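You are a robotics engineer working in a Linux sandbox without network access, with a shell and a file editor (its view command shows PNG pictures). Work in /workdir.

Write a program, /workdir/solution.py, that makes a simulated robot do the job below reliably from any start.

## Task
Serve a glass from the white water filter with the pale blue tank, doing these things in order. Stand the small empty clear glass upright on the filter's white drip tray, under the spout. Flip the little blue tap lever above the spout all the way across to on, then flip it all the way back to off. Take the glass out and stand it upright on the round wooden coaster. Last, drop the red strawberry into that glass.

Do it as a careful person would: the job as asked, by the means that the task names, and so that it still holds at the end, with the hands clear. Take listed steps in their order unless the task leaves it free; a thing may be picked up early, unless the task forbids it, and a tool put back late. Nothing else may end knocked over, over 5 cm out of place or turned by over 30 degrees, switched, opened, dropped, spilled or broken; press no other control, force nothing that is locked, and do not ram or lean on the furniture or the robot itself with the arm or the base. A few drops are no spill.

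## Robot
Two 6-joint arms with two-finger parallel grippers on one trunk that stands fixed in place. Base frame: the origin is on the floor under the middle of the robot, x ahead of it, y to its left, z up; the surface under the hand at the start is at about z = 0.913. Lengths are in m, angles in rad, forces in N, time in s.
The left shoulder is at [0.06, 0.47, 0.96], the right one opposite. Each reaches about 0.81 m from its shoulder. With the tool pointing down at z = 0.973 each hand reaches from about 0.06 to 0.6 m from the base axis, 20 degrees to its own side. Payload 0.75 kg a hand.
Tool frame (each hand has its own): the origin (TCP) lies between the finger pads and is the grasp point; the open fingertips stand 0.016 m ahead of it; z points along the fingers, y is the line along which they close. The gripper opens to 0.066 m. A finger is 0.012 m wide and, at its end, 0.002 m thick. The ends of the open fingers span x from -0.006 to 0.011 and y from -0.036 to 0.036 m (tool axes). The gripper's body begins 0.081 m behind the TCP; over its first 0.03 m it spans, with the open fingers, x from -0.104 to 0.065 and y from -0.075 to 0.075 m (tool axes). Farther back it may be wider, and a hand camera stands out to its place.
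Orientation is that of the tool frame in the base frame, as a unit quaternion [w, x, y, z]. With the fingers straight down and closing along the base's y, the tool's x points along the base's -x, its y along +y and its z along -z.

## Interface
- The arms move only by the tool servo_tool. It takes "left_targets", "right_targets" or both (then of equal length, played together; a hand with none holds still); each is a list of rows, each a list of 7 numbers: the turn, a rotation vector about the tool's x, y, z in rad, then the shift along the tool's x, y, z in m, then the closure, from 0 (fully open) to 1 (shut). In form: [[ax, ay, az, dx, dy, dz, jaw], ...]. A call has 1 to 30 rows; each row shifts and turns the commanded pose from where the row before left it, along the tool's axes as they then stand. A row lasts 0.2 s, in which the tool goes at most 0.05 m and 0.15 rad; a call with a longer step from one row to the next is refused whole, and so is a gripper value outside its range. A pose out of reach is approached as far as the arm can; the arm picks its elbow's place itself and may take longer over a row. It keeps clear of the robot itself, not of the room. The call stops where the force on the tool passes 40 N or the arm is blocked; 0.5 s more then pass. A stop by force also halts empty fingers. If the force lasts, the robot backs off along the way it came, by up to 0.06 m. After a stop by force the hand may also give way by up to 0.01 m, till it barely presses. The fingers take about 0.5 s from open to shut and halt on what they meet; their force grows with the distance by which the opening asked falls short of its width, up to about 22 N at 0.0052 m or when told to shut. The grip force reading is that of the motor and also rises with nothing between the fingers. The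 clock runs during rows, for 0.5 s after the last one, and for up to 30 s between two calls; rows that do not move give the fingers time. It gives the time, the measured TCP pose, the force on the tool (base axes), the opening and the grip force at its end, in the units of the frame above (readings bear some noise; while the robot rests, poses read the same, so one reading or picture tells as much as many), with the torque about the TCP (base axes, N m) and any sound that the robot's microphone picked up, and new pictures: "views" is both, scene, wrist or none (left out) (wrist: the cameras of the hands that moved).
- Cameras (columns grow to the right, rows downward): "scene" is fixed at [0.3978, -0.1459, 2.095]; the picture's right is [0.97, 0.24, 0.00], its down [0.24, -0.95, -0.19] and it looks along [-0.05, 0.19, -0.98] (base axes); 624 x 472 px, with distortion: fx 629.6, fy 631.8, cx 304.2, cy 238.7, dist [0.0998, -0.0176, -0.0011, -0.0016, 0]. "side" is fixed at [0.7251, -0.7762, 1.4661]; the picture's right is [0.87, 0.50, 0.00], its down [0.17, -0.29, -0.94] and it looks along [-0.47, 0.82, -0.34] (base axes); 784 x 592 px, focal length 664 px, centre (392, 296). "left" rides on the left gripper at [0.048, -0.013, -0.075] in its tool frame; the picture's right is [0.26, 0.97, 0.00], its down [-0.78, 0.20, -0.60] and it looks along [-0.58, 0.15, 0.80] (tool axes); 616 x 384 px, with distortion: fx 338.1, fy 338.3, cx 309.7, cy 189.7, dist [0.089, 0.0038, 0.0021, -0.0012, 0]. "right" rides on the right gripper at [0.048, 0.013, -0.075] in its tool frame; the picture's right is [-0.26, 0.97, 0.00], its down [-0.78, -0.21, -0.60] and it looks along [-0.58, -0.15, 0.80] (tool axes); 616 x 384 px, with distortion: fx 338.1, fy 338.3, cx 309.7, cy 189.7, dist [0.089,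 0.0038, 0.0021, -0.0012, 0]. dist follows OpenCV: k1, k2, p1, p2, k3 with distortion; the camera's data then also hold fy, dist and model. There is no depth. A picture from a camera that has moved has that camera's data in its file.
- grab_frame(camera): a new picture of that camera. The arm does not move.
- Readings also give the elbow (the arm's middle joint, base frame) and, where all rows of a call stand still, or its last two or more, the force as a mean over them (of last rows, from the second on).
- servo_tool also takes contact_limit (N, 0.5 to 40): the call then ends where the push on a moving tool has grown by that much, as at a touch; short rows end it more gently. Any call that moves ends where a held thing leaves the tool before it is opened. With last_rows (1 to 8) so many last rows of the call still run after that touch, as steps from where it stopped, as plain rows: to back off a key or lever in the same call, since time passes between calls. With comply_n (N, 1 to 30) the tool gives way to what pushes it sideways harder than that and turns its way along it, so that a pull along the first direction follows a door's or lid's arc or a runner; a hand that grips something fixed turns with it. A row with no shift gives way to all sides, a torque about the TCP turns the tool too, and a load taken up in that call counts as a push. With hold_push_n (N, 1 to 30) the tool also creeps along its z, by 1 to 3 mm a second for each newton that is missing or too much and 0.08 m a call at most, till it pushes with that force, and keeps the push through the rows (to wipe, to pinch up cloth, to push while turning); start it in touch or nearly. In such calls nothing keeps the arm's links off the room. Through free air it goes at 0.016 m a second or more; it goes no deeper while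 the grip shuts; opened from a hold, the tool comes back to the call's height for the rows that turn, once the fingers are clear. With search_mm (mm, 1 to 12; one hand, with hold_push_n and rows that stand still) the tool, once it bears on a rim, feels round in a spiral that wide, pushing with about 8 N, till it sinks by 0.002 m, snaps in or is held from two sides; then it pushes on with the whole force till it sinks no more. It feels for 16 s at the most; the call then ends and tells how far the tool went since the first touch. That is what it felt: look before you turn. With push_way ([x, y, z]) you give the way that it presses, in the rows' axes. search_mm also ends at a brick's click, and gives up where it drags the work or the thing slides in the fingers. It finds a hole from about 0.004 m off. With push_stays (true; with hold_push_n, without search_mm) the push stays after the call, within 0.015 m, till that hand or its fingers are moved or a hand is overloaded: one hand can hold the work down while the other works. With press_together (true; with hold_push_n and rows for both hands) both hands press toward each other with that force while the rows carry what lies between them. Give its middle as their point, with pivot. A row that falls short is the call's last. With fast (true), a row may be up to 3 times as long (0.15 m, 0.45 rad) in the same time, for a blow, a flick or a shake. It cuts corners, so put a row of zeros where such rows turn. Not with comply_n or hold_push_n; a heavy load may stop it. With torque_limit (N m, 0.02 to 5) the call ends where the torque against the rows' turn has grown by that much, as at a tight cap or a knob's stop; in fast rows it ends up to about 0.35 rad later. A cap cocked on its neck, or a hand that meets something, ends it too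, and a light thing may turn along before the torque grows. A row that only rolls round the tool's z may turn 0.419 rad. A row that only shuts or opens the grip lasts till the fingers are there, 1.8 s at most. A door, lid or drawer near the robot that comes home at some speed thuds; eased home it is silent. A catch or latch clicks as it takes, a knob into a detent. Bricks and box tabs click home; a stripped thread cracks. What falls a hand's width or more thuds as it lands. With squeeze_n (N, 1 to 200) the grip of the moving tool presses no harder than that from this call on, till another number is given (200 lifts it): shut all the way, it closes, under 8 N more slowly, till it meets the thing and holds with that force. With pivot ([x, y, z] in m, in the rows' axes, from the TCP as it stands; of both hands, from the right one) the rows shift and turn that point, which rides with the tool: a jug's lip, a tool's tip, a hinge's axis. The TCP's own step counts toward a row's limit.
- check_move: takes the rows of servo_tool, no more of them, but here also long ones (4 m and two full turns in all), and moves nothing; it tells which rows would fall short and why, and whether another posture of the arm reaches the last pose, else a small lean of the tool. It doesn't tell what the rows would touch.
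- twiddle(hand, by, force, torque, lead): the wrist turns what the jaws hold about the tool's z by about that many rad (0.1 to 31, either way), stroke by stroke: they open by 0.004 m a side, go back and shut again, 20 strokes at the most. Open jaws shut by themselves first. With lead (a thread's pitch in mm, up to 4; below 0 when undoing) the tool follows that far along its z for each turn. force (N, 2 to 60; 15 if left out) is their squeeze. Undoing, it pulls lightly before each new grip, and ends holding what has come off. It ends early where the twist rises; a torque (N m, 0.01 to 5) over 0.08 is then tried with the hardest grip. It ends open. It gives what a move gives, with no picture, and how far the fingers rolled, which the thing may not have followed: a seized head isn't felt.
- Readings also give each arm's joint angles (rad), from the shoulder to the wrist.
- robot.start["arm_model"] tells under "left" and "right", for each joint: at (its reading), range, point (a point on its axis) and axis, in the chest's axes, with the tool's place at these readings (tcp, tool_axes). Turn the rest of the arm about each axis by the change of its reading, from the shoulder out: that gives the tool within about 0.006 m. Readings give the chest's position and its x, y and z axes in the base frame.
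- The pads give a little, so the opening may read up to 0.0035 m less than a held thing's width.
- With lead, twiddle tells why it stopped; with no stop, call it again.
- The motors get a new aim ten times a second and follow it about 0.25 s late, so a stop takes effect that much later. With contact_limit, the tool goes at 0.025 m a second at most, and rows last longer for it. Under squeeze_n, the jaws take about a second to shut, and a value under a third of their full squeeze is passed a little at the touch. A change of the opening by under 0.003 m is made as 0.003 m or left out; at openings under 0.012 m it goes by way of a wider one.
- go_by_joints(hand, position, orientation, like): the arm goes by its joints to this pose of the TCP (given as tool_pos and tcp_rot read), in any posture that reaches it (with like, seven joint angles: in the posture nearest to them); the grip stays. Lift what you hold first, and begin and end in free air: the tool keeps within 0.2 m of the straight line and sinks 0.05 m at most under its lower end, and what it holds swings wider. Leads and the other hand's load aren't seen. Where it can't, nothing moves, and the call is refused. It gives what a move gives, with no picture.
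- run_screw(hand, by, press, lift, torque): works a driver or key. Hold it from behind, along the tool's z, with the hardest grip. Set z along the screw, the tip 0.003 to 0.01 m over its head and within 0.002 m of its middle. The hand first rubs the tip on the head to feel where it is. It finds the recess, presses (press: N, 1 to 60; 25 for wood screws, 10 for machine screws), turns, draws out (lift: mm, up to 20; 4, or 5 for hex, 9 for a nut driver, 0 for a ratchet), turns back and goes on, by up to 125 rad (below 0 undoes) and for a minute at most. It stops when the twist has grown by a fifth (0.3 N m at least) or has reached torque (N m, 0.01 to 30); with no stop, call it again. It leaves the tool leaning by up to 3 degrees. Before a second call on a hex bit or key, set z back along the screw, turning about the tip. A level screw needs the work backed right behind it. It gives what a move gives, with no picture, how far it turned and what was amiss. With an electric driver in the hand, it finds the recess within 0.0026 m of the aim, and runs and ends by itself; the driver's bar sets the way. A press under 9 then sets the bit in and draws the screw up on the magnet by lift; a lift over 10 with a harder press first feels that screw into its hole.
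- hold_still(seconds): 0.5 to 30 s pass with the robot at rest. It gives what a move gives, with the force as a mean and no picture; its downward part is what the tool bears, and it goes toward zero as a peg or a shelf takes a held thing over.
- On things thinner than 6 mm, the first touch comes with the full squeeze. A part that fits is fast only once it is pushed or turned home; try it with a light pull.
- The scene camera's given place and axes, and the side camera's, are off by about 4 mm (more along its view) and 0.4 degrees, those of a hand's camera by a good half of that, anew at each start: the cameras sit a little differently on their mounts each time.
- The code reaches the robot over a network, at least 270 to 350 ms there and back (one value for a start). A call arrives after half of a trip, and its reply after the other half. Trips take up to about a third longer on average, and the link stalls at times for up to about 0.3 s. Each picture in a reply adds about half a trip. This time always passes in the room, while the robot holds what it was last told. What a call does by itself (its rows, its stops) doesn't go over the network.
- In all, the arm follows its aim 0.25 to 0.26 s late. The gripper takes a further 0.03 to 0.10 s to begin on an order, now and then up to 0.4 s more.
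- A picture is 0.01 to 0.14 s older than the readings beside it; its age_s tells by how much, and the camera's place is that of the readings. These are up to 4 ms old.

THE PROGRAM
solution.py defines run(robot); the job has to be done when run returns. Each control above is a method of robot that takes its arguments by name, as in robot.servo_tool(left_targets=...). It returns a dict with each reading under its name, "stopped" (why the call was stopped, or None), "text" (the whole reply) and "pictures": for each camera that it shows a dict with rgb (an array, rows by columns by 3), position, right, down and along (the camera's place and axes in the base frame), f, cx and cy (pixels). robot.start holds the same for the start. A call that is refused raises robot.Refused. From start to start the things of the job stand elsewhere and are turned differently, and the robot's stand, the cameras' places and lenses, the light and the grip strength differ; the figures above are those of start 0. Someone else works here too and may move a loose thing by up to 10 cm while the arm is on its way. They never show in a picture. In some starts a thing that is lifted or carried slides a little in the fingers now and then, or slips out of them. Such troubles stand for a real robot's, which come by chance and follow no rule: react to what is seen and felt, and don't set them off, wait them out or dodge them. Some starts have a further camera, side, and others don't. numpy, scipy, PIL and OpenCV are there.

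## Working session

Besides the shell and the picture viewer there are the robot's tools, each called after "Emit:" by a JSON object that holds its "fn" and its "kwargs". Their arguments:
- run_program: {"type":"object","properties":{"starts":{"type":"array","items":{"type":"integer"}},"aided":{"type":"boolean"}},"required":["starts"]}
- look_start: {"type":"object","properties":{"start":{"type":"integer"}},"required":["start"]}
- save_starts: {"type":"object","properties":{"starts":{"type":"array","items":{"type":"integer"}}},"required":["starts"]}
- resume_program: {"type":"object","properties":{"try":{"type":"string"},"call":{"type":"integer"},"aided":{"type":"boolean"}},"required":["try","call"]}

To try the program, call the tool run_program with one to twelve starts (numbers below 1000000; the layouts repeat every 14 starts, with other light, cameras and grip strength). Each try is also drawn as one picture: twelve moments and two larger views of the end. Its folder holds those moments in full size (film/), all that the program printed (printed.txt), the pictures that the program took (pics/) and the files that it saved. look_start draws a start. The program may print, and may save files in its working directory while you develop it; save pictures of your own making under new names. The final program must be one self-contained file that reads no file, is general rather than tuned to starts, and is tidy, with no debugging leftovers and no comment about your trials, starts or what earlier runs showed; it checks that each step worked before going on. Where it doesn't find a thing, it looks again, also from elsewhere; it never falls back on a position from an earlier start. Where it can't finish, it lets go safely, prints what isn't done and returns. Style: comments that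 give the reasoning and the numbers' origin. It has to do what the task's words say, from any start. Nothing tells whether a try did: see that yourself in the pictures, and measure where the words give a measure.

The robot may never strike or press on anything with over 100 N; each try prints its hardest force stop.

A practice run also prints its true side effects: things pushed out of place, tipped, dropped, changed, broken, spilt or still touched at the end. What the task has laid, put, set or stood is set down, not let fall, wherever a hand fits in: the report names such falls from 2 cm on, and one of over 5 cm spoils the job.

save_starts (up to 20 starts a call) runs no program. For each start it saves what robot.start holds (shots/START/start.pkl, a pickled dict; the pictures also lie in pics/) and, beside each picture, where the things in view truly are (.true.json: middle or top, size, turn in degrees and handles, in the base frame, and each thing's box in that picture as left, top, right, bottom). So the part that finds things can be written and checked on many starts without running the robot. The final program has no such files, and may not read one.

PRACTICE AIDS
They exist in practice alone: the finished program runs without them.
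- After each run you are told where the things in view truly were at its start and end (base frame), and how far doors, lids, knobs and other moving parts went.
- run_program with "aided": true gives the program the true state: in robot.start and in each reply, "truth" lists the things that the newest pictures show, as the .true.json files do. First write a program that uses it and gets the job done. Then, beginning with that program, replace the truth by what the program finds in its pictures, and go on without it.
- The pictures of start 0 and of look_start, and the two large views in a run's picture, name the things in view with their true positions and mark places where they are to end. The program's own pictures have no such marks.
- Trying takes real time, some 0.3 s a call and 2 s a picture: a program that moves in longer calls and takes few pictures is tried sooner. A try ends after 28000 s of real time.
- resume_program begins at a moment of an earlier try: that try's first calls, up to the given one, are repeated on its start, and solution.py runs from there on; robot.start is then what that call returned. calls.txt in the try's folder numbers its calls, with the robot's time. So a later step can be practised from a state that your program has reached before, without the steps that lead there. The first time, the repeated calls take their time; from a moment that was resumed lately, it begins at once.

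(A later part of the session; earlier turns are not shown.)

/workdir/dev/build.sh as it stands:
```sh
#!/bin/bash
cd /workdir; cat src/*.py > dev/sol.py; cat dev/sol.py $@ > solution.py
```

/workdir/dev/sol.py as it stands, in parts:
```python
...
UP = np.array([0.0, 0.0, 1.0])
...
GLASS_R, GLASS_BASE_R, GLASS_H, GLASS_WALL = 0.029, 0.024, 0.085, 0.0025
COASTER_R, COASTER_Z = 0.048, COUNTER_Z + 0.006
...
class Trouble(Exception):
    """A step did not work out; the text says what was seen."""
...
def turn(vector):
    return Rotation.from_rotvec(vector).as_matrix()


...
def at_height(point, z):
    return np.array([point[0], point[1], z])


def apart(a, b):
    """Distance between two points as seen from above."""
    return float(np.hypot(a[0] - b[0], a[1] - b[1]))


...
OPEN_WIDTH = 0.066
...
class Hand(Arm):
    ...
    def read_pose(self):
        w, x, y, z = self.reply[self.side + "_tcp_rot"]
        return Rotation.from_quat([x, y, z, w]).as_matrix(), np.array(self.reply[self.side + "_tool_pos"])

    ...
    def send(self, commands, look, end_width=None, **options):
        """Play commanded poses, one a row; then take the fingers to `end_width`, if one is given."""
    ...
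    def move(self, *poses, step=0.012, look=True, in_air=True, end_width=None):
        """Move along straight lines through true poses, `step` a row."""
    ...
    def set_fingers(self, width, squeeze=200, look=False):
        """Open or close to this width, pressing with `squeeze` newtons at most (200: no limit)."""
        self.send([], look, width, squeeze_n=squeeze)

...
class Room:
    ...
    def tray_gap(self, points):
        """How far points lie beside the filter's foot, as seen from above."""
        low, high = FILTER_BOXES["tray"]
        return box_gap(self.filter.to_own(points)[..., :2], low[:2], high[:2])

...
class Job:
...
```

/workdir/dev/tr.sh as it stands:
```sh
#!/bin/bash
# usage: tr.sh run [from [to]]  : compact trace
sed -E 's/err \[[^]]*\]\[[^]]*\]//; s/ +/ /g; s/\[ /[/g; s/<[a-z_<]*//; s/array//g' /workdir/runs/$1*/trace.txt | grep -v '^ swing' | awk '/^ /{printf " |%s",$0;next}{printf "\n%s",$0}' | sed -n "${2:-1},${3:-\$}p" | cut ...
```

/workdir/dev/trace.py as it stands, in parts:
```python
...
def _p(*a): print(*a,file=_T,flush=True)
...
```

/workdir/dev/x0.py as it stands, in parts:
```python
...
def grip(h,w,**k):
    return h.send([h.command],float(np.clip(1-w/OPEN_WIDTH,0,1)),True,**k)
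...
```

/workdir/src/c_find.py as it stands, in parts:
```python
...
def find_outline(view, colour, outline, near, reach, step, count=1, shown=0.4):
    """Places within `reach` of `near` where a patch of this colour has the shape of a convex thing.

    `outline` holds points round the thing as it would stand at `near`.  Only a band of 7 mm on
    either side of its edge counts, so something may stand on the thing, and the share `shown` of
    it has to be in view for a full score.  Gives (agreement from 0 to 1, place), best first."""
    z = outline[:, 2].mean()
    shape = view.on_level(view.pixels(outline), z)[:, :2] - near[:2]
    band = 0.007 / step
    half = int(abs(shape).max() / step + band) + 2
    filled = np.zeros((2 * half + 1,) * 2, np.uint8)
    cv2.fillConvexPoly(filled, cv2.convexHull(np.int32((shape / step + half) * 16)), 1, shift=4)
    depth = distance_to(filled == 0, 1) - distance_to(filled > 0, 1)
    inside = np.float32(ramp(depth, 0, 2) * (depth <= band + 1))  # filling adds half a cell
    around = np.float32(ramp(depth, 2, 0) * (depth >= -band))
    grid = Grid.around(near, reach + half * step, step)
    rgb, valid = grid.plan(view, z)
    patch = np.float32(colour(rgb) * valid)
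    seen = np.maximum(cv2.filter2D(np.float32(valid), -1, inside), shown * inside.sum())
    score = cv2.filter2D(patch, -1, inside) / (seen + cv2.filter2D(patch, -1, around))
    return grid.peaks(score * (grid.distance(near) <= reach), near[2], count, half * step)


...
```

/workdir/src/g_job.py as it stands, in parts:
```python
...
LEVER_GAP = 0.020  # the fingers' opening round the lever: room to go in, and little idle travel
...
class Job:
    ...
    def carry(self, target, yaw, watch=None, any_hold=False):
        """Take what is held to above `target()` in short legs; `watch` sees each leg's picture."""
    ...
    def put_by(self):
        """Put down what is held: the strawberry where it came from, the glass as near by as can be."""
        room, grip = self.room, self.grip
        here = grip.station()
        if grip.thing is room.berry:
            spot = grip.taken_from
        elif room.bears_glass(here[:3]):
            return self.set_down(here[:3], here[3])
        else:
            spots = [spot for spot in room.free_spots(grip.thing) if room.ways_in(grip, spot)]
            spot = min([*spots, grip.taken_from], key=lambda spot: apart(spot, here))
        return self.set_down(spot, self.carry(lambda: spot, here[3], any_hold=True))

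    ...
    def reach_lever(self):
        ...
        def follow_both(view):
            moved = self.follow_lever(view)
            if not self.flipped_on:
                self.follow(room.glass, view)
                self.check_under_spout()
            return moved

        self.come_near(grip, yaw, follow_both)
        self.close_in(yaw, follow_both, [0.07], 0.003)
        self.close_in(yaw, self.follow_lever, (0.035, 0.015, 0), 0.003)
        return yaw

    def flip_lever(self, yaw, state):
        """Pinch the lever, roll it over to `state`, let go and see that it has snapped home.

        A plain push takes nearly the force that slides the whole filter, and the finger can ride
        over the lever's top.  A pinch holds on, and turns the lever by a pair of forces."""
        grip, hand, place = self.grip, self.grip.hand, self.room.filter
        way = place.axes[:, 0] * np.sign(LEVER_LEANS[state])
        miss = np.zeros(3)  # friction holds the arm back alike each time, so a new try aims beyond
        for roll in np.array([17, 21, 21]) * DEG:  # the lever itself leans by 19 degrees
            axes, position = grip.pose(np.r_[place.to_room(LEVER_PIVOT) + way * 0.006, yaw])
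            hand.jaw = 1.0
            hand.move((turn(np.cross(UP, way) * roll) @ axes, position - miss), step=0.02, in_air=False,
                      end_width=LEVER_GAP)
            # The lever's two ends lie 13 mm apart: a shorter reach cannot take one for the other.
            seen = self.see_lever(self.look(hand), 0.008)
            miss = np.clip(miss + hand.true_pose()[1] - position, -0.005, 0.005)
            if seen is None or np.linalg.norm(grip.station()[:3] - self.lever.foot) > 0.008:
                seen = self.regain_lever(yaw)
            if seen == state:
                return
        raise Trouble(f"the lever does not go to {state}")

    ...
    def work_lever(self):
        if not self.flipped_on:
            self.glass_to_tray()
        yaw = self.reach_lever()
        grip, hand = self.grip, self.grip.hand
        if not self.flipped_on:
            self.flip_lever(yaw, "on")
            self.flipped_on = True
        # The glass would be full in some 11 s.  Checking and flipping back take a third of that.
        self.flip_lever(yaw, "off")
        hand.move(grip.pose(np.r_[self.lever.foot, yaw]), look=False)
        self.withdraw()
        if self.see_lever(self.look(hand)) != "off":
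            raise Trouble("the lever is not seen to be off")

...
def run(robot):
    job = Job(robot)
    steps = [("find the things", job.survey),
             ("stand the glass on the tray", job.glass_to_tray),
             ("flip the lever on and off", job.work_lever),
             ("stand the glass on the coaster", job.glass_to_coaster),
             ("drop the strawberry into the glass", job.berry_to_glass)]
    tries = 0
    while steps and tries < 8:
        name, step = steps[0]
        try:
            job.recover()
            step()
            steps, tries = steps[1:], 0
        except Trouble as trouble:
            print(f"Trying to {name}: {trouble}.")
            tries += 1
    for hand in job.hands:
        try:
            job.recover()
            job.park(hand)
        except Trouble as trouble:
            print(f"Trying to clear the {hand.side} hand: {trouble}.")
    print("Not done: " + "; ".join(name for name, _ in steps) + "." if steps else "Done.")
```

View /workdir/runs/034_start164/film.png

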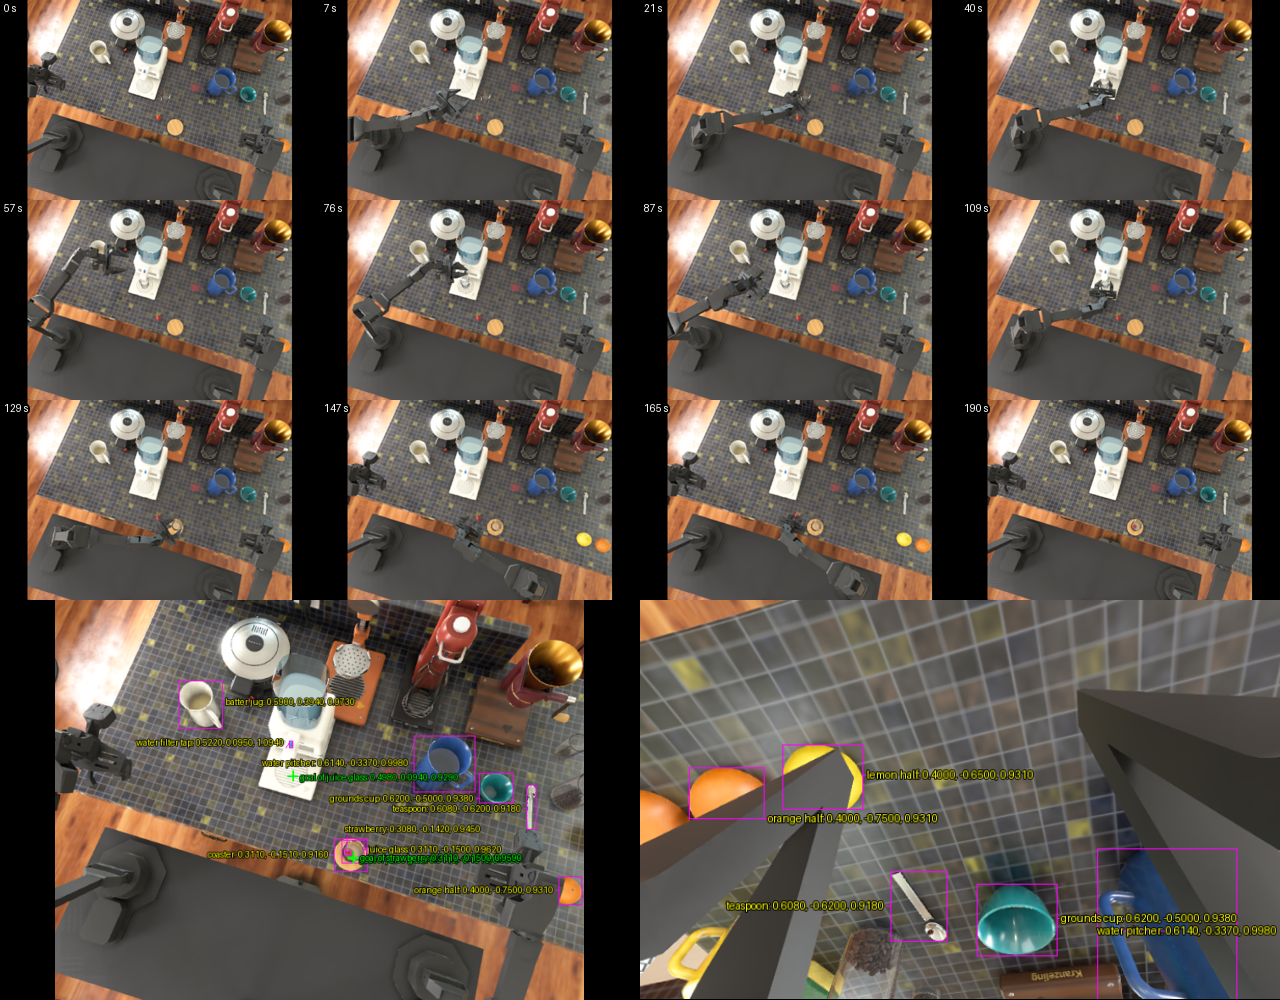

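```bash
cd /workdir; python3 - <<'E'
p='src/g_job.py'; s=open(p).read()
old=s[s.index("            hand.jaw = 1.0\n"):s.index("            # The lever's two ends lie")]
new='''            hand.jaw = 1.0
            try:
                hand.move((turn(np.cross(UP, way) * roll) @ axes, position - miss), step=0.02,
                          in_air=False, end_width=LEVER_GAP)
            except Trouble:  # the water may be running, so there is no time to begin afresh
                hand.set_fingers(LEVER_GAP, look=True)
'''
s=s.replace(old,new)
old=s[s.index("        if not self.flipped_on:\n            self.flip_lever(yaw, \"on\")"):s.index("        self.flip_lever(yaw, \"off\")")]
new='''        if not self.flipped_on:
            began = hand.reply["clock"]
            self.flip_lever(yaw, "on")
            self.flipped_on = True
            # The glass would be full in some 11 s, and flipping back takes 3 s.  A short wait makes
            # it about half full, unless a slow flip may have let the water run that long already.
            if hand.reply["clock"] - began < 4.5:
                self.robot.hold_still(seconds=1.5)
'''
s=s.replace(old,new)
s=s.replace("        except Trouble as trouble:\n            print(f\"Trying to {name}","        except (Trouble, robot.Refused) as trouble:\n            print(f\"Trying to {name}")
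s=s.replace("        except Trouble as trouble:\n            print(f\"Trying to clear","        except (Trouble, robot.Refused) as trouble:\n            print(f\"Trying to clear")
open(p,'w').write(s)
p='src/c_find.py'; s=open(p).read()
old="    band = 0.007 / step\n"
new='''    if not abs(shape).max() < 0.2:  # no thing is that big: it lies beside or behind the camera
        return [(0.0, near)]
    band = 0.007 / step
'''
s=s.replace(old,new); open(p,'w').write(s)
E
dev/build.sh dev/trace.py; grep -n "def peaks" -A10 src/b_view.py; tail -5 runs/034_start164/calls.txt; grep -n "" runs/034_start164/calls.txt | sed -n 36,46p | cut -c1-200
```

```text
85:    def peaks(self, score, z, count, spacing):
86-        """The best places of a score map, best first, as (score, point)."""
87-        score, found = score.copy(), []
88-        for _ in range(count):
89-            cell = np.unravel_index(score.argmax(), score.shape)
90-            point = np.array([self.x[cell], self.y[cell], z])
91-            found.append((float(score[cell]), point))
92-            score[self.distance(point) < spacing] = -np.inf
93-        return found
94-
95-    def disc_mean(self, image, inner, outer):
94 182.6 s servo_tool
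95 184.2 s servo_tool
96 185.4 s servo_tool
97 188.2 s go_by_joints
98 189.9 s go_by_joints
36:36 66.2 s servo_tool
37:37 68.3 s servo_tool
38:38 70.8 s servo_tool
39:39 74.0 s servo_tool
40:40 76.5 s servo_tool
41:41 78.0 s servo_tool
42:42 79.6 s servo_tool
43:43 80.8 s servo_tool
44:44 81.9 s grab_frame
45:45 83.8 s go_by_joints
46:46 85.5 s go_by_joints
```

```bash
cd /workdir; cat > dev/faults.py <<'E'

# dev only: injected faults, chosen by layout
_F={'n':0,'done':False}
def _fault(job):
    if 'k' not in _F:
        c=[t for t in job.robot.start['truth'] if t['name']=='coaster'][0]['centre']
        table={(.327,-.17):'coaster',(.352,-.098):'berry_drop',(.311,-.151):'glass_gone',(.47,-.23):'flip_stop',(.311,-.294):'full_drop',(.311,-.142):'berry_drop_high',(.415,-.057):'coaster',(.388,-.194):'full_drop'}
        _F['k']=min(table.items(),key=lambda kv:np.hypot(kv[0][0]-c[0],kv[0][1]-c[1]))[1]; print('FAULT',_F['k'])
    return None if _F['done'] else _F['k']
def _loosen(h,w):
    h.robot.servo_tool(**{h.side+'_targets':[[0]*6+[1-w/OPEN_WIDTH]]},views='none'); _F['done']=True; _p('INJECTED')
_gwl=Job.go_with_load
def go_with_load(j,stations,**k):
    f=_fault(j); t=j.grip.thing; r=j.room
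    if f=='coaster' and j.flipped_on and apart(t.foot,r.coaster.foot)<.16:
        r.coaster.foot=r.coaster.seen_at=r.coaster.foot+(.06,.06,0); _F['done']=True; _p('INJECTED')
    if f=='berry_drop' and t is r.berry and t.foot[2]>.955: _loosen(j.grip.hand,.045)
    if f=='berry_drop_high' and t is r.berry and t.foot[2]>.985: _loosen(j.grip.hand,.045)
    if f=='glass_gone' and t is r.berry and t.foot[2]>.955:
        r.glass.foot=r.glass.seen_at=r.glass.foot+(.07,-.03,0); r.coaster.foot=r.coaster.foot+(.07,-.03,0); _F['done']=True; _p('INJECTED')
    if f=='full_drop' and j.flipped_on and t is r.glass and r.tray_gap(t.foot)>.04: _loosen(j.grip.hand,.065)
    return _gwl(j,stations,**k)
Job.go_with_load=go_with_load
_fl=Job.flip_lever
def flip_lever(j,yaw,state):
    if _fault(j)=='flip_stop' and state=='off':
        h=j.grip.hand
        def move(*a,**k):
            del h.move; h.send([],False,0); _F['done']=True; h.command=h.read_pose(); raise Trouble('injected stop')
        h.move=move
    return _fl(j,yaw,state)
Job.flip_lever=flip_lever
E
dev/build.sh dev/trace.py dev/faults.py
```

```text
(no output)
```

Emit:
{"fn": "run_program", "kwargs": {"starts": [134,135,136,137,139,140,141,145], "aided": true}}

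```text
start 134: the program ran to its end; ended at 257 s after 131 calls; force stops 0; side effects: none; picture: runs/035_start134/film.png
truly, at the start (base frame, m): juice glass middle [0.449, -0.009, 0.956], turned 134.0 degrees; water filter stand top [0.5, 0.15, 0.929], turned -90.0 degrees; water filter tap middle [0.524, 0.15, 1.094], turned to -0.0 degrees (shut 0.0, open 38.0); coaster middle [0.327, -0.17, 0.916], turned 110.0 degrees; strawberry middle [0.323, -0.05, 0.93], turned 75.0 degrees; lemon half middle [0.4, -0.6, 0.931], turned -90.0 degrees; orange half middle [0.4, -0.7, 0.931], turned -90.0 degrees; batter jug middle [0.59, 0.444, 0.973], turned -120.0 degrees; grounds cup middle [0.62, -0.45, 0.938], turned -90.0 degrees; teaspoon middle [0.608, -0.57, 0.918], turned -82.0 degrees; water pitcher middle [0.614, -0.287, 0.998], turned -110.0 degrees; orange half middle [0.4, -0.8, 0.931], turned -90.0 degrees
truly, at the end (base frame, m): juice glass middle [0.327, -0.171, 0.962], turned 104.0 degrees; water filter stand top [0.499, 0.15, 0.929], turned -90.0 degrees; water filter tap middle [0.523, 0.15, 1.094], turned to -0.0 degrees (shut 0.0, open 38.0); coaster middle [0.327, -0.17, 0.916], turned 110.0 degrees; strawberry middle [0.323, -0.171, 0.945], turned 75.0 degrees; lemon half middle [0.4, -0.6, 0.931], turned -90.0 degrees; orange half middle [0.4, -0.7, 0.931], turned -90.0 degrees; batter jug middle [0.59, 0.444, 0.973], turned -120.0 degrees; grounds cup middle [0.62, -0.45, 0.938], turned -90.0 degrees; teaspoon middle [0.608, -0.57, 0.918], turned -82.0 degrees; water pitcher middle [0.614, -0.287, 0.998], turned -110.0 degrees; orange half middle [0.4, -0.8, 0.931], turned -90.0 degrees
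truly, parts that move: water filter tap turns from 0 (shut) to 38 (open) degrees: -0 at the start, -0 to 38 on the way, -0 at the end; waffle iron switch turns from 0 (shut) to 38 (open) degrees: 0 at the start, 0 to 0 on the way, 0 at the end; waffle iron lid turns from 0 (shut) to 100 (open) degrees: -0 at the start, -0 to -0 on the way, -0 at the end
FAULT coaster
Trying to stand the glass on the coaster: the coaster is not where it was.
Done.

start 135: the program ran to its end; ended at 277 s after 143 calls; force stops 0; side effects: none; picture: runs/035_start135/film.png
truly, at the start (base frame, m): juice glass middle [0.577, -0.1, 0.956], turned -78.0 degrees; water filter stand top [0.5, 0.15, 0.929], turned -90.0 degrees; water filter tap middle [0.524, 0.15, 1.094], turned to -0.0 degrees (shut 0.0, open 38.0); coaster middle [0.352, -0.098, 0.916], turned -176.0 degrees; strawberry middle [0.321, 0.045, 0.93], turned -172.0 degrees; lemon half middle [0.4, -0.6, 0.931], turned -90.0 degrees; orange half middle [0.4, -0.7, 0.931], turned -90.0 degrees; batter jug middle [0.59, 0.444, 0.973], turned -120.0 degrees; grounds cup middle [0.62, -0.45, 0.938], turned -90.0 degrees; teaspoon middle [0.608, -0.57, 0.918], turned -82.0 degrees; water pitcher middle [0.614, -0.287, 0.998], turned -110.0 degrees; orange half middle [0.4, -0.8, 0.931], turned -90.0 degrees
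truly, at the end (base frame, m): juice glass middle [0.351, -0.099, 0.962], turned -80.0 degrees; water filter stand top [0.5, 0.15, 0.929], turned -90.0 degrees; water filter tap middle [0.524, 0.15, 1.094], turned to -0.0 degrees (shut 0.0, open 38.0); coaster middle [0.352, -0.098, 0.916], turned -176.0 degrees; strawberry middle [0.349, -0.094, 0.942], turned -157.0 degrees; lemon half middle [0.4, -0.6, 0.931], turned -90.0 degrees; orange half middle [0.4, -0.7, 0.931], turned -90.0 degrees; batter jug middle [0.59, 0.444, 0.973], turned -120.0 degrees; grounds cup middle [0.62, -0.45, 0.938], turned -90.0 degrees; teaspoon middle [0.608, -0.57, 0.918], turned -82.0 degrees; water pitcher middle [0.614, -0.287, 0.998], turned -110.0 degrees; orange half middle [0.4, -0.8, 0.931], turned -90.0 degrees
truly, parts that move: water filter tap turns from 0 (shut) to 38 (open) degrees: -0 at the start, -0 to 37.9 on the way, -0 at the end; soda maker head slides from 0 (shut) to 83 (open) mm: 0 at the start, 0 to 0 on the way, 0 at the end; soda maker button slides from 0 (shut) to 4 (open) mm: -0 at the start, -0 to -0 on the way, -0 at the end; waffle iron switch turns from 0 (shut) to 38 (open) degrees: 0 at the start, 0 to 0 on the way, 0 at the end; waffle iron lid turns from 0 (shut) to 100 (open) degrees: -0 at the start, -0 to -0 on the way, -0 at the end; citrus press lever turns from -75 (shut) to 0 (open) degrees: -75 at the start, -75 to -75 on the way, -75 at the end
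FAULT berry_drop
Trying to drop the strawberry into the glass: the strawberry is not in the fingers.
Done.

start 136: the program ran to its end; ended at 1261 s after 713 calls; force stops 0; side effects: juice glass tipped; spilled 67 ml or g; something was spilt; picture: runs/035_start136/film.png
truly, at the start (base frame, m): juice glass middle [0.458, -0.045, 0.956], turned -61.0 degrees; water filter stand top [0.5, 0.1, 0.929], turned -90.0 degrees; water filter tap middle [0.524, 0.1, 1.094], turned to -0.0 degrees (shut 0.0, open 38.0); coaster middle [0.311, -0.151, 0.916], turned -133.0 degrees; strawberry middle [0.332, -0.041, 0.93], turned 137.0 degrees; lemon half middle [0.4, -0.65, 0.931], turned -90.0 degrees; batter jug middle [0.59, 0.394, 0.973], turned -120.0 degrees; orange half middle [0.4, -0.75, 0.931], turned -90.0 degrees; water pitcher middle [0.614, -0.337, 0.998], turned -110.0 degrees; grounds cup middle [0.62, -0.5, 0.938], turned -90.0 degrees; teaspoon middle [0.608, -0.62, 0.918], turned -82.0 degrees
truly, at the end (base frame, m): juice glass middle [0.309, -0.132, 0.944], turned 15.0 degrees; water filter stand top [0.498, 0.095, 0.929], turned -89.0 degrees; water filter tap middle [0.522, 0.096, 1.094], turned to 0.2 degrees (shut 0.0, open 38.0); coaster middle [0.311, -0.151, 0.916], turned -133.0 degrees; strawberry middle [0.33, -0.038, 0.93], turned 147.0 degrees; lemon half middle [0.4, -0.65, 0.931], turned -90.0 degrees; batter jug middle [0.59, 0.394, 0.973], turned -120.0 degrees; orange half middle [0.4, -0.75, 0.931], turned -90.0 degrees; water pitcher middle [0.614, -0.337, 0.998], turned -110.0 degrees; grounds cup middle [0.62, -0.5, 0.938], turned -90.0 degrees; teaspoon middle [0.608, -0.62, 0.918],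 turned -82.0 degrees
truly, parts that move: water filter tap turns from 0 (shut) to 38 (open) degrees: -0 at the start, -0 to 38 on the way, 0.2 at the end; waffle iron switch turns from 0 (shut) to 38 (open) degrees: 0 at the start, 0 to 0 on the way, 0 at the end; waffle iron lid turns from 0 (shut) to 100 (open) degrees: -0 at the start, -0 to -0 on the way, -0 at the end; citrus press lever turns from -75 (shut) to 0 (open) degrees: -74.9 at the start, -74.9 to -74.9 on the way, -74.9 at the end; soda maker button slides from 0 (shut) to 4 (open) mm: -0 at the start, -0 to -0 on the way, -0 at the end; soda maker head slides from 0 (shut) to 83 (open) mm: 0 at the start, 0 to 0 on the way, 0 at the end
FAULT glass_gone
Trying to drop the strawberry into the glass: the glass is not where it was.
Trying to drop the strawberry into the glass: no camera shows the glass.
Trying to drop the strawberry into the glass: no camera shows the glass.
Trying to drop the strawberry into the glass: no camera shows the glass.
Trying to drop the strawberry into the glass: no camera shows the glass.
Trying to drop the strawberry into the glass: no camera shows the glass.
Trying to drop the strawberry into the glass: no camera shows the glass.
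Trying to drop the strawberry into the glass: no camera shows the glass.
Not done: drop the strawberry into the glass.

start 137: the program ran to its end; ended at 239 s after 117 calls; force stops 1, the hardest at 40 N; side effects: none; picture: runs/035_start137/film.png
truly, at the start (base frame, m): juice glass middle [0.454, -0.113, 0.956], turned -3.0 degrees; water filter stand top [0.55, 0.1, 0.929], turned -90.0 degrees; water filter tap middle [0.574, 0.1, 1.094], turned to -0.0 degrees (shut 0.0, open 38.0); coaster middle [0.47, -0.23, 0.916], turned 164.0 degrees; strawberry middle [0.353, -0.134, 0.93], turned -42.0 degrees; lemon half middle [0.45, -0.65, 0.931], turned -90.0 degrees; orange half middle [0.45, -0.75, 0.931], turned -90.0 degrees; batter jug middle [0.64, 0.394, 0.973], turned -120.0 degrees; water pitcher middle [0.664, -0.337, 0.998], turned -110.0 degrees; grounds cup middle [0.67, -0.5, 0.938], turned -90.0 degrees
truly, at the end (base frame, m): juice glass middle [0.469, -0.229, 0.962], turned 8.0 degrees; water filter stand top [0.547, 0.099, 0.929], turned -90.0 degrees; water filter tap middle [0.571, 0.099, 1.094], turned to -0.0 degrees (shut 0.0, open 38.0); coaster middle [0.47, -0.23, 0.916], turned 164.0 degrees; strawberry middle [0.473, -0.234, 0.945], turned -55.0 degrees; lemon half middle [0.45, -0.65, 0.931], turned -90.0 degrees; orange half middle [0.45, -0.75, 0.931], turned -90.0 degrees; batter jug middle [0.64, 0.394, 0.973], turned -120.0 degrees; water pitcher middle [0.664, -0.337, 0.998], turned -110.0 degrees; grounds cup middle [0.67, -0.5, 0.938], turned -90.0 degrees
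truly, parts that move: water filter tap turns from 0 (shut) to 38 (open) degrees: -0 at the start, -0 to 38 on the way, -0 at the end; waffle iron switch turns from 0 (shut) to 38 (open) degrees: 0 at the start, 0 to 0 on the way, 0 at the end; waffle iron lid turns from 0 (shut) to 100 (open) degrees: -0 at the start, -0 to -0 on the way, -0 at the end; citrus press lever turns from -75 (shut) to 0 (open) degrees: -75 at the start, -75 to -75 on the way, -75 at the end
FAULT flip_stop
Done.

start 139: the program ran to its end; ended at 225 s after 115 calls; force stops 0; side effects: none; picture: runs/035_start139/film.png
truly, at the start (base frame, m): juice glass middle [0.337, -0.141, 0.956], turned -144.0 degrees; water filter stand top [0.5, 0.05, 0.929], turned -90.0 degrees; water filter tap middle [0.524, 0.05, 1.094], turned to -0.0 degrees (shut 0.0, open 38.0); coaster middle [0.311, -0.294, 0.916], turned -164.0 degrees; strawberry middle [0.326, -0.065, 0.93], turned -169.0 degrees; lemon half middle [0.4, -0.7, 0.931], turned -90.0 degrees; batter jug middle [0.59, 0.344, 0.973], turned -120.0 degrees; water pitcher middle [0.614, -0.387, 0.998], turned -110.0 degrees; grounds cup middle [0.62, -0.55, 0.938], turned -90.0 degrees; orange half middle [0.4, -0.8, 0.931], turned -90.0 degrees; teaspoon middle [0.608, -0.67, 0.918], turned -82.0 degrees
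truly, at the end (base frame, m): juice glass middle [0.311, -0.293, 0.962], turned -104.0 degrees; water filter stand top [0.498, 0.045, 0.929], turned -89.0 degrees; water filter tap middle [0.522, 0.046, 1.094], turned to 0.1 degrees (shut 0.0, open 38.0); coaster middle [0.311, -0.294, 0.916], turned -164.0 degrees; strawberry middle [0.31, -0.3, 0.945], turned -170.0 degrees; lemon half middle [0.4, -0.7, 0.931], turned -90.0 degrees; batter jug middle [0.59, 0.344, 0.973], turned -120.0 degrees; water pitcher middle [0.614, -0.387, 0.998], turned -110.0 degrees; grounds cup middle [0.62, -0.55, 0.938], turned -90.0 degrees; orange half middle [0.4, -0.8, 0.931], turned -90.0 degrees; teaspoon middle [0.608, -0.67, 0.918], turned -82.0 degrees
truly, parts that move: water filter tap turns from 0 (shut) to 38 (open) degrees: -0 at the start, -0 to 37.7 on the way, 0.1 at the end; waffle iron switch turns from 0 (shut) to 38 (open) degrees: 0 at the start, 0 to 0 on the way, 0 at the end; waffle iron lid turns from 0 (shut) to 100 (open) degrees: -0 at the start, -0 to -0 on the way, -0 at the end; citrus press lever turns from -75 (shut) to 0 (open) degrees: -74.9 at the start, -74.9 to -74.9 on the way, -74.9 at the end; soda maker head slides from 0 (shut) to 83 (open) mm: 0 at the start, 0 to 0 on the way, 0 at the end; soda maker button slides from 0 (shut) to 4 (open) mm: -0 at the start, -0 to -0 on the way, -0 at the end
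FAULT full_drop
Trying to stand the glass on the coaster: the glass is not in the fingers.
Done.

start 140: the program ran to its end; ended at 236 s after 122 calls; force stops 0; side effects: none; picture: runs/035_start140/film.png
truly, at the start (base frame, m): juice glass middle [0.467, 0.016, 0.956], turned -62.0 degrees; water filter stand top [0.5, 0.2, 0.929], turned -90.0 degrees; water filter tap middle [0.524, 0.2, 1.094], turned to -0.0 degrees (shut 0.0, open 38.0); coaster middle [0.311, -0.142, 0.916], turned -33.0 degrees; strawberry middle [0.302, 0.034, 0.93], turned -139.0 degrees; lemon half middle [0.4, -0.55, 0.931], turned -90.0 degrees; orange half middle [0.4, -0.65, 0.931], turned -90.0 degrees; batter jug middle [0.59, 0.494, 0.973], turned -120.0 degrees; orange half middle [0.4, -0.75, 0.931], turned -90.0 degrees; grounds cup middle [0.62, -0.4, 0.938], turned -90.0 degrees; teaspoon middle [0.608, -0.52, 0.918], turned -82.0 degrees; filter tank middle [0.633, 0.2, 1.158], turned -90.0 degrees; water pitcher middle [0.614, -0.237, 0.998], turned -110.0 degrees; mug middle [0.579, -0.743, 0.961], turned -130.0 degrees; coffee bean jar middle [0.67, -0.61, 0.973], turned -90.0 degrees
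truly, at the end (base frame, m): juice glass middle [0.31, -0.142, 0.962], turned -54.0 degrees; water filter stand top [0.499, 0.2, 0.929], turned -90.0 degrees; water filter tap middle [0.523, 0.2, 1.094], turned to 0.1 degrees (shut 0.0, open 38.0); coaster middle [0.311, -0.142, 0.916], turned -33.0 degrees; strawberry middle [0.316, -0.141, 0.944], turned -6.0 degrees; lemon half middle [0.4, -0.55, 0.931], turned -90.0 degrees; orange half middle [0.4, -0.65, 0.931], turned -90.0 degrees; batter jug middle [0.59, 0.494, 0.973], turned -120.0 degrees; orange half middle [0.4, -0.75, 0.931], turned -90.0 degrees; grounds cup middle [0.62, -0.4, 0.938], turned -90.0 degrees; teaspoon middle [0.608, -0.52, 0.918], turned -82.0 degrees; water pitcher middle [0.614, -0.237, 0.998], turned -110.0 degrees; filter tank middle [0.632, 0.2, 1.158], turned -90.0 degrees; mug middle [0.579, -0.743, 0.961], turned -130.0 degrees; coffee bean jar middle [0.67, -0.61, 0.973], turned -90.0 degrees; water filter middle [0.569, 0.2, 0.998], turned -90.0 degrees
truly, parts that move: water filter tap turns from 0 (shut) to 38 (open) degrees: -0 at the start, -0 to 37.9 on the way, 0.1 at the end; waffle iron switch turns from 0 (shut) to 38 (open) degrees: 0 at the start, 0 to 0 on the way, 0 at the end; waffle iron lid turns from 0 (shut) to 100 (open) degrees: -0 at the start, -0 to -0 on the way, -0 at the end
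FAULT berry_drop_high
Trying to drop the strawberry into the glass: the strawberry is not in the fingers.
Done.

start 141: the program ran to its end; ended at 220 s after 117 calls; force stops 0; side effects: none; picture: runs/035_start141/film.png
truly, at the start (base frame, m): juice glass middle [0.529, 0.116, 0.956], turned -54.0 degrees; water filter stand top [0.5, 0.3, 0.929], turned -90.0 degrees; water filter tap middle [0.524, 0.3, 1.094], turned to -0.0 degrees (shut 0.0, open 38.0); coaster middle [0.415, -0.057, 0.916], turned -24.0 degrees; strawberry middle [0.326, 0.101, 0.93], turned -105.0 degrees; lemon half middle [0.4, -0.45, 0.931], turned -90.0 degrees; orange half middle [0.4, -0.55, 0.931], turned -90.0 degrees; orange half middle [0.4, -0.65, 0.931], turned -90.0 degrees; filter tank middle [0.633, 0.3, 1.158], turned -90.0 degrees; batter jug middle [0.59, 0.594, 0.973], turned -120.0 degrees; mug middle [0.579, -0.643, 0.961], turned -130.0 degrees; teaspoon middle [0.608, -0.42, 0.918], turned -82.0 degrees; water filter middle [0.57, 0.3, 0.998], turned -90.0 degrees; coffee bean jar middle [0.67, -0.51, 0.973], turned -90.0 degrees; grounds cup middle [0.62, -0.3, 0.938], turned -90.0 degrees; waffle iron switch middle [0.684, 0.489, 0.935], turned to 0.0 degrees (shut 0.0, open 38.0)
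truly, at the end (base frame, m): juice glass middle [0.416, -0.055, 0.962], turned -44.0 degrees; water filter stand top [0.499, 0.3, 0.929], turned -90.0 degrees; water filter tap middle [0.523, 0.3, 1.094], turned to 0.1 degrees (shut 0.0, open 38.0); coaster middle [0.415, -0.057, 0.916], turned -24.0 degrees; strawberry middle [0.421, -0.059, 0.945], turned -119.0 degrees; lemon half middle [0.4, -0.45, 0.931], turned -90.0 degrees; orange half middle [0.4, -0.55, 0.931], turned -90.0 degrees; orange half middle [0.4, -0.65, 0.931], turned -90.0 degrees; filter tank middle [0.632, 0.3, 1.158], turned -90.0 degrees; batter jug middle [0.59, 0.594, 0.973], turned -120.0 degrees; mug middle [0.579, -0.643, 0.961], turned -130.0 degrees; water filter middle [0.569, 0.3, 0.998], turned -90.0 degrees; teaspoon middle [0.608, -0.42, 0.918], turned -82.0 degrees; coffee bean jar middle [0.67, -0.51, 0.973], turned -90.0 degrees; grounds cup middle [0.62, -0.3, 0.938], turned -90.0 degrees; waffle iron switch middle [0.684, 0.489, 0.935], turned to 0.0 degrees (shut 0.0, open 38.0)
truly, parts that move: water filter tap turns from 0 (shut) to 38 (open) degrees: -0 at the start, -0 to 37.9 on the way, 0.1 at the end; waffle iron switch turns from 0 (shut) to 38 (open) degrees: 0 at the start, 0 to 0 on the way, 0 at the end; soda maker head slides from 0 (shut) to 83 (open) mm: 0 at the start, 0 to 0 on the way, 0 at the end; waffle iron lid turns from 0 (shut) to 100 (open) degrees: -0 at the start, -0 to -0 on the way, -0 at the end
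Trying to stand the glass on the tray: the glass is not quite where it was thought to be.
Trying to stand the glass on the tray: the glass is not quite where it was thought to be.
FAULT coaster
Done.

start 145: the program ran to its end; ended at 250 s after 124 calls; force stops 0; side effects: none; picture: runs/035_start145/film.png
truly, at the start (base frame, m): juice glass middle [0.495, -0.065, 0.956], turned -174.0 degrees; water filter stand top [0.5, 0.2, 0.929], turned -90.0 degrees; water filter tap middle [0.524, 0.2, 1.094], turned to -0.0 degrees (shut 0.0, open 38.0); coaster middle [0.388, -0.194, 0.916], turned -56.0 degrees; strawberry middle [0.363, 0.002, 0.93], turned -127.0 degrees; lemon half middle [0.4, -0.55, 0.931], turned -90.0 degrees; orange half middle [0.4, -0.65, 0.931], turned -90.0 degrees; batter jug middle [0.59, 0.494, 0.973], turned -120.0 degrees; orange half middle [0.4, -0.75, 0.931], turned -90.0 degrees; grounds cup middle [0.62, -0.4, 0.938], turned -90.0 degrees; teaspoon middle [0.608, -0.52, 0.918], turned -82.0 degrees; filter tank middle [0.633, 0.2, 1.158], turned -90.0 degrees; water pitcher middle [0.614, -0.237, 0.998], turned -110.0 degrees; mug middle [0.579, -0.743, 0.961], turned -130.0 degrees; coffee bean jar middle [0.67, -0.61, 0.973], turned -90.0 degrees; water filter middle [0.57, 0.2, 0.998], turned -90.0 degrees
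truly, at the end (base frame, m): juice glass middle [0.388, -0.195, 0.962], turned -175.0 degrees; water filter stand top [0.499, 0.2, 0.929], turned -90.0 degrees; water filter tap middle [0.523, 0.2, 1.094], turned to -0.0 degrees (shut 0.0, open 38.0); coaster middle [0.388, -0.194, 0.916], turned -56.0 degrees; strawberry middle [0.387, -0.193, 0.945], turned -127.0 degrees; lemon half middle [0.4, -0.55, 0.931], turned -90.0 degrees; orange half middle [0.4, -0.65, 0.931], turned -90.0 degrees; batter jug middle [0.59, 0.494, 0.973], turned -120.0 degrees; orange half middle [0.4, -0.75, 0.931], turned -90.0 degrees; grounds cup middle [0.62, -0.4, 0.938], turned -90.0 degrees; teaspoon middle [0.608, -0.52, 0.918], turned -82.0 degrees; filter tank middle [0.632, 0.2, 1.158], turned -90.0 degrees; water pitcher middle [0.614, -0.237, 0.998], turned -110.0 degrees; mug middle [0.579, -0.743, 0.961], turned -130.0 degrees; coffee bean jar middle [0.67, -0.61, 0.973], turned -90.0 degrees; water filter middle [0.569, 0.2, 0.998], turned -90.0 degrees
truly, parts that move: water filter tap turns from 0 (shut) to 38 (open) degrees: -0 at the start, -0 to 37.9 on the way, -0 at the end; waffle iron switch turns from 0 (shut) to 38 (open) degrees: 0 at the start, 0 to 0 on the way, 0 at the end; soda maker head slides from 0 (shut) to 83 (open) mm: 0 at the start, 0 to 0 on the way, 0 at the end; waffle iron lid turns from 0 (shut) to 100 (open) degrees: -0 at the start, -0 to -0 on the way, -0 at the end; citrus press lever turns from -75 (shut) to 0 (open) degrees: -75 at the start, -75 to -75 on the way, -75 at the end
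FAULT full_drop
Done.
```

```bash
cd /workdir; for s in 136 134 145; do echo == $s; W=190 dev/tr.sh 035_start$s | grep -B4 -A8 INJECTED; done; echo == 137;  W=190 dev/tr.sh 035_start137 | grep -B3 -A3 TROUBLE; echo == 141; W=190 dev/tr.sh 035_start141 | head -12
```

```text
== 136
#52 pick r t183 p [327 -36 931] F5 w26.2/4 
CARRY [310.5 -143.9 1001. ] 0
#53 go_with_load r t185 p [326 -37 965] miss [-1. -0.7 -1.4] 0.2 F9 w26.2/4 
#54 go_with_load r t187 p [321 -27 1009] miss [-0.2 0.2 -0.2] 0.9 F9 w26.2/3 
INJECTED
#55 go_with_load r t190 p [315 -32 1041] miss [-1.6 -0.3 -1.7] 0.6 F20 w26.2/4 
#56 go_with_load r t192 p [314 -32 1041] miss [-0.7 -0.1 0.1] 0.3 F22 w26.2/4 
#57 go_with_load r t194 p [331 -72 1044] miss [-1.2 0.1 -1.3] 0.5 F20 w26.2/4 
#58 go_with_load r t196 p [350 -114 1051] miss [-0.6 -1.5 1.9] 0.3 F18 w26.2/4 
#59 go_with_load r t198 p [362 -142 1054] miss [-1.7 1.5 1.1] 0.5 F17 w26.2/3 
#60 go_with_load r t200 p [376 -175 1056] miss [-1.3 -1.3 0.5] 0.2 F17 w26.2/3 
#61 go_with_load r t202 p [337 -173 1046] miss [-0.6 0.5 0.1] 0.7 F15 w26.2/3  | glass None [(0.16, 16), (0.15, 4)]
TROUBLE the glass is not where it was
== 134
#34 go_with_load l t118 p [465 59 1006] miss [-0.2 0.1 -2.3] 0.7 F16 w51.4/32  | hold 0.67 [3.5 -0. -64.2] foot [468.2 59. 942. ] | coaster None [(0.0, 108), (0.0, 93)]
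#35 go_with_load l t121 p [451 17 1005] miss [0.1 -0.4 -2.4] 0.6 F21 w51.4/32  | hold 0.61 [3.8 -0.5 -64.7] foot [454.4 16.9 940.6] | coaster None [(0.12, 136), (0.0, 95)]
#36 go_with_load l t123 p [436 -21 1007] miss [0.9 2.1 -1.4] 0.9 F21 w51.4/32  | hold 0.53 0.48 [4.3 -0.4 -64.7] foot [439.3 -22.3 942.1] | coaster None [(0.19, 86), (0.0, 96)]
#37 go_with_load l t126 p [421 -64 1006] miss [1.8 1. -2. ] 0.3 F22 w51.4/32  | hold 0.5 0.51 [4. 0.4 -67.4] foot [425. -64.8 938.8] | coaster None [(0.33, 109), (0.0, 5)]
INJECTED
#38 go_with_load l t129 p [398 -99 1008] miss [-1. 1.2 -2.5] 0.7 F24 w51.4/33  | hold 0.7 [3.6 -1. -64.8] foot [400.6 -100.6 943.6] | coaster None [(0.48, 32), (0.31, 8)]
#39 go_with_load l t131 p [396 -99 1004] miss [-1.7 -0.7 -4.3] 0.8 F23 w51.4/32  | hold 0.72 [3.7 -0.7 -64.6] foot [398.9 -100.6 939.4] | coaster None [(0.5, 34), (0.32, 4)]
#40 go_with_load l t133 p [395 -107 1001] miss [1.9 -0.1 -6.6] 1.3 F26 w51.4/32  | hold 0.71 [4.7 -0.6 -64.5] foot [397.2 -108.7 936.9] | coaster None [(0.47, 84), (0.3, 8)]
#41 go_with_load l t136 p [386 -113 1002] miss [-1.1 0.7 -5.7] 1.2 F26 w51.4/32  | hold 0.7 [4.6 -0.2 -64.5] foot [388.6 -115.8 937.8] | coaster None [(0.39, 73), (0.28, 8)]
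TROUBLE the coaster is not where it was
CARRY [435. -105. 913.] -50
#42 go_with_load l t138 p [387 -112 1006] miss [1.2 -0.2 -2.4] 0.4 F25 w51.4/32  | hold 0.66 [3.3 0.2 -64.3] foot [389.1 -114.5 941.3]
#43 go_with_load l t140 p [367 -156 1008] miss [-1.7 0.6 -0.3] 0.3 F23 w51.4/32  | hold 0.69 [3.2 -0.3 -64.3] foot [368.6 -158.3 943.2]
== 145
#39 go_with_load l t122 p [480 181 1006] miss [-0.7 1.4 -1.2] 0.6 F14 w51.8/29  | hold 0.69 [4.9 0.2 -63.7] foot [484.6 180.3 942.7]
#40 go_with_load l t124 p [478 133 1004] miss [1.2 -1.2 -3.1] 0.3 F15 w51.8/29  | hold 0.72 [4.3 0.2 -63.4] foot [481.6 133.3 940.7]
#41 go_with_load l t127 p [474 103 1006] miss [1. 1.3 -1.1] 0.3 F15 w51.8/29  | hold 0.67 [3.9 0.6 -63.1] foot [478. 102.8 942.6]
#42 go_with_load l t129 p [471 68 1007] miss [0.9 -0.3 -0.1] 0.6 F16 w51.8/30  | hold 0.61 [4.5 -0.1 -63.6] foot [474.7 67.5 942.9]
INJECTED
#43 go_with_load l t133 p [467 37 1009] miss [1. 1. 1.9] 0.6 F17 w54.0/25  | hold 0.42 0.55 [4.5 -0.1 -63.6] foot [470.6 36.5 945.4]
#44 go_with_load l t136 p [467 35 1010] miss [1.8 -1. 28. ] 3.0 F19 w53.7/24  | hold 0.28 0.59 [-0.3 -0.9 -94. ] foot [471.6 34.4 915.7]
#45 go_with_load l t139 p [470 32 1007] miss [-0.1 -3.6 3.7] 1.9 F18 w53.7/24  | hold 0.6 [1.3 0.7 -94.3] foot [474.5 31.3 912.5]
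#46 set_down l t145 p [397 45 1084] miss [-0.1 0.7 -1.3] 0.7 F18 w65.9/0  | glass [-3.2 0.7] [(0.64, 3), (0.4, 102)]
PICK glass right 35 80 [471.3 32. 913. ]
#47 come_near r t156 p [454 -51 1063] F20 w65.9/0  | glass [-0.2 -0.6] [(0.8, 1), (0.38, 9)]
#48 close_in r t159 p [459 -33 1047] miss [-0.5 -0.4 -1.8] 0.3 F21 w65.9/0  | glass [0.7 -0.2] [(0.77, 1), (0.39, 41)]
#49 close_in r t161 p [464 -16 1028] miss [0. -0.6 -0.4] 0.2 F21 w65.9/0  | glass [0.3 -0.1] [(0.75, 0), (0.38, 41)]
== 137
#22 close_in l t71 p [568 116 1109] miss [0. -0.5 -0.9] 0.7 F22 w19.6/0 -0.0 | lever off [0.92, 0.59, 0.51] [546.7 105.3 0. ]
#23 close_in l t73 p [572 103 1100] miss [0.2 -2. -0.4] 0.7 F9 w19.6/0 -0.0 | lever off [0.79, 0.6, 0.48] [547.1 104.9 0. ]
#24 flip_lever l t75 p [561 106 1099] miss [0.1 1.6 -0.8] 0.9 F24 w20.5/0 click 38.0 | lever on [0.39, 0.55, 0.82] [546.7 105.7 0. ]
TROUBLE injected stop
#25 flip_lever l t81 p [560 107 1100] F14 w20.0/0 38.0 | lever on [0.4, 0.56, 0.84] [547.1 105.7 0. ]
TROUBLE stopped in row 8 (left hand): the force on the tool passed its limit at 40 N (the readings are from after the stop); the commanded pose is now the measured one
#26 flip_lever l t86 p [569 102 1098] miss [-8.8 -2.6 -2.6] 6.4 F3 w20.0/0 -0.0 | lever off [0.88, 0.66, 0.47] [544.3 104.1 0. ]
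#27 work_lever l t94 p [529 189 1196] miss [-6.3 3.5 6.2] 0.9 F4 w66.1/0 0.0 | lever off [0.91, 0.66, 0.45] [544.3 104.1 0. ]
PICK glass left 30 10 [546.5 102.9 929. ]
== 141

SURVEY [504.7 295.8 0. ] -0.4 [('glass', ([528.5, 108. , 913. ])), ('coaster', ([414., -62., 913.])), ('strawberry', ([328., 98., 913.]))]
PICK glass left 30 20 [528.5 108. 913. ]
#0 come_near l t9 p [439 79 1054] F5 w66.1/0  | glass [12.7 -27.7] [(0.66, 30), (0.32, 85)]
TROUBLE the glass is not quite where it was thought to be
PICK glass left 30 10 [541.2 80.3 913. ]
#1 come_near l t12 p [448 61 1042] F25 w66.1/0  | glass [18.7 -55. ] [(0.64, 58), (0.34, 6)]
TROUBLE the glass is not quite where it was thought to be
PICK glass left 30 -10 [559.9 25.3 913. ]
#2 come_near l t16 p [469 37 1044] F22 w66.1/0  | glass [1. -0.6] [(0.72, 1), (0.33, 58)]
#3 close_in l t18 p [490 36 1040] miss [-0.8 -1.4 -3.1] 0.4 F20 w66.1/0  | glass [-1.1 0.7] [(0.63, 1), (0.32, 53)]
#4 close_in l t21 p [509 34 1024] miss [0.4 0. -0.4] 0.3 F18 w66.1/0  | glass [0.4 -0. ] [(0.63, 0), (0.3, 25)]
```

```bash
cd /workdir; python3 - <<'E'
p='src/g_job.py'; s=open(p).read()
old='''            spot = grip.taken_from
        elif'''
new='''            spot = grip.taken_from
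            if room.glass.foot is None:  # it may stand anywhere, so keep above its rim on the way
                self.carry(lambda: at_height(spot, COASTER_Z + GLASS_H), here[3])
        elif'''
assert old in s
s=s.replace(old,new); open(p,'w').write(s)
p='dev/faults.py'; s=open(p).read()
s=s.replace("(.311,-.142):'berry_drop_high'","(.311,-.142):'glass_gone'").replace("(.415,-.057):'coaster'","(.415,-.057):'glass_gone'")
open(p,'w').write(s)
E
dev/build.sh dev/trace.py dev/faults.py
```

```text
(no output)
```

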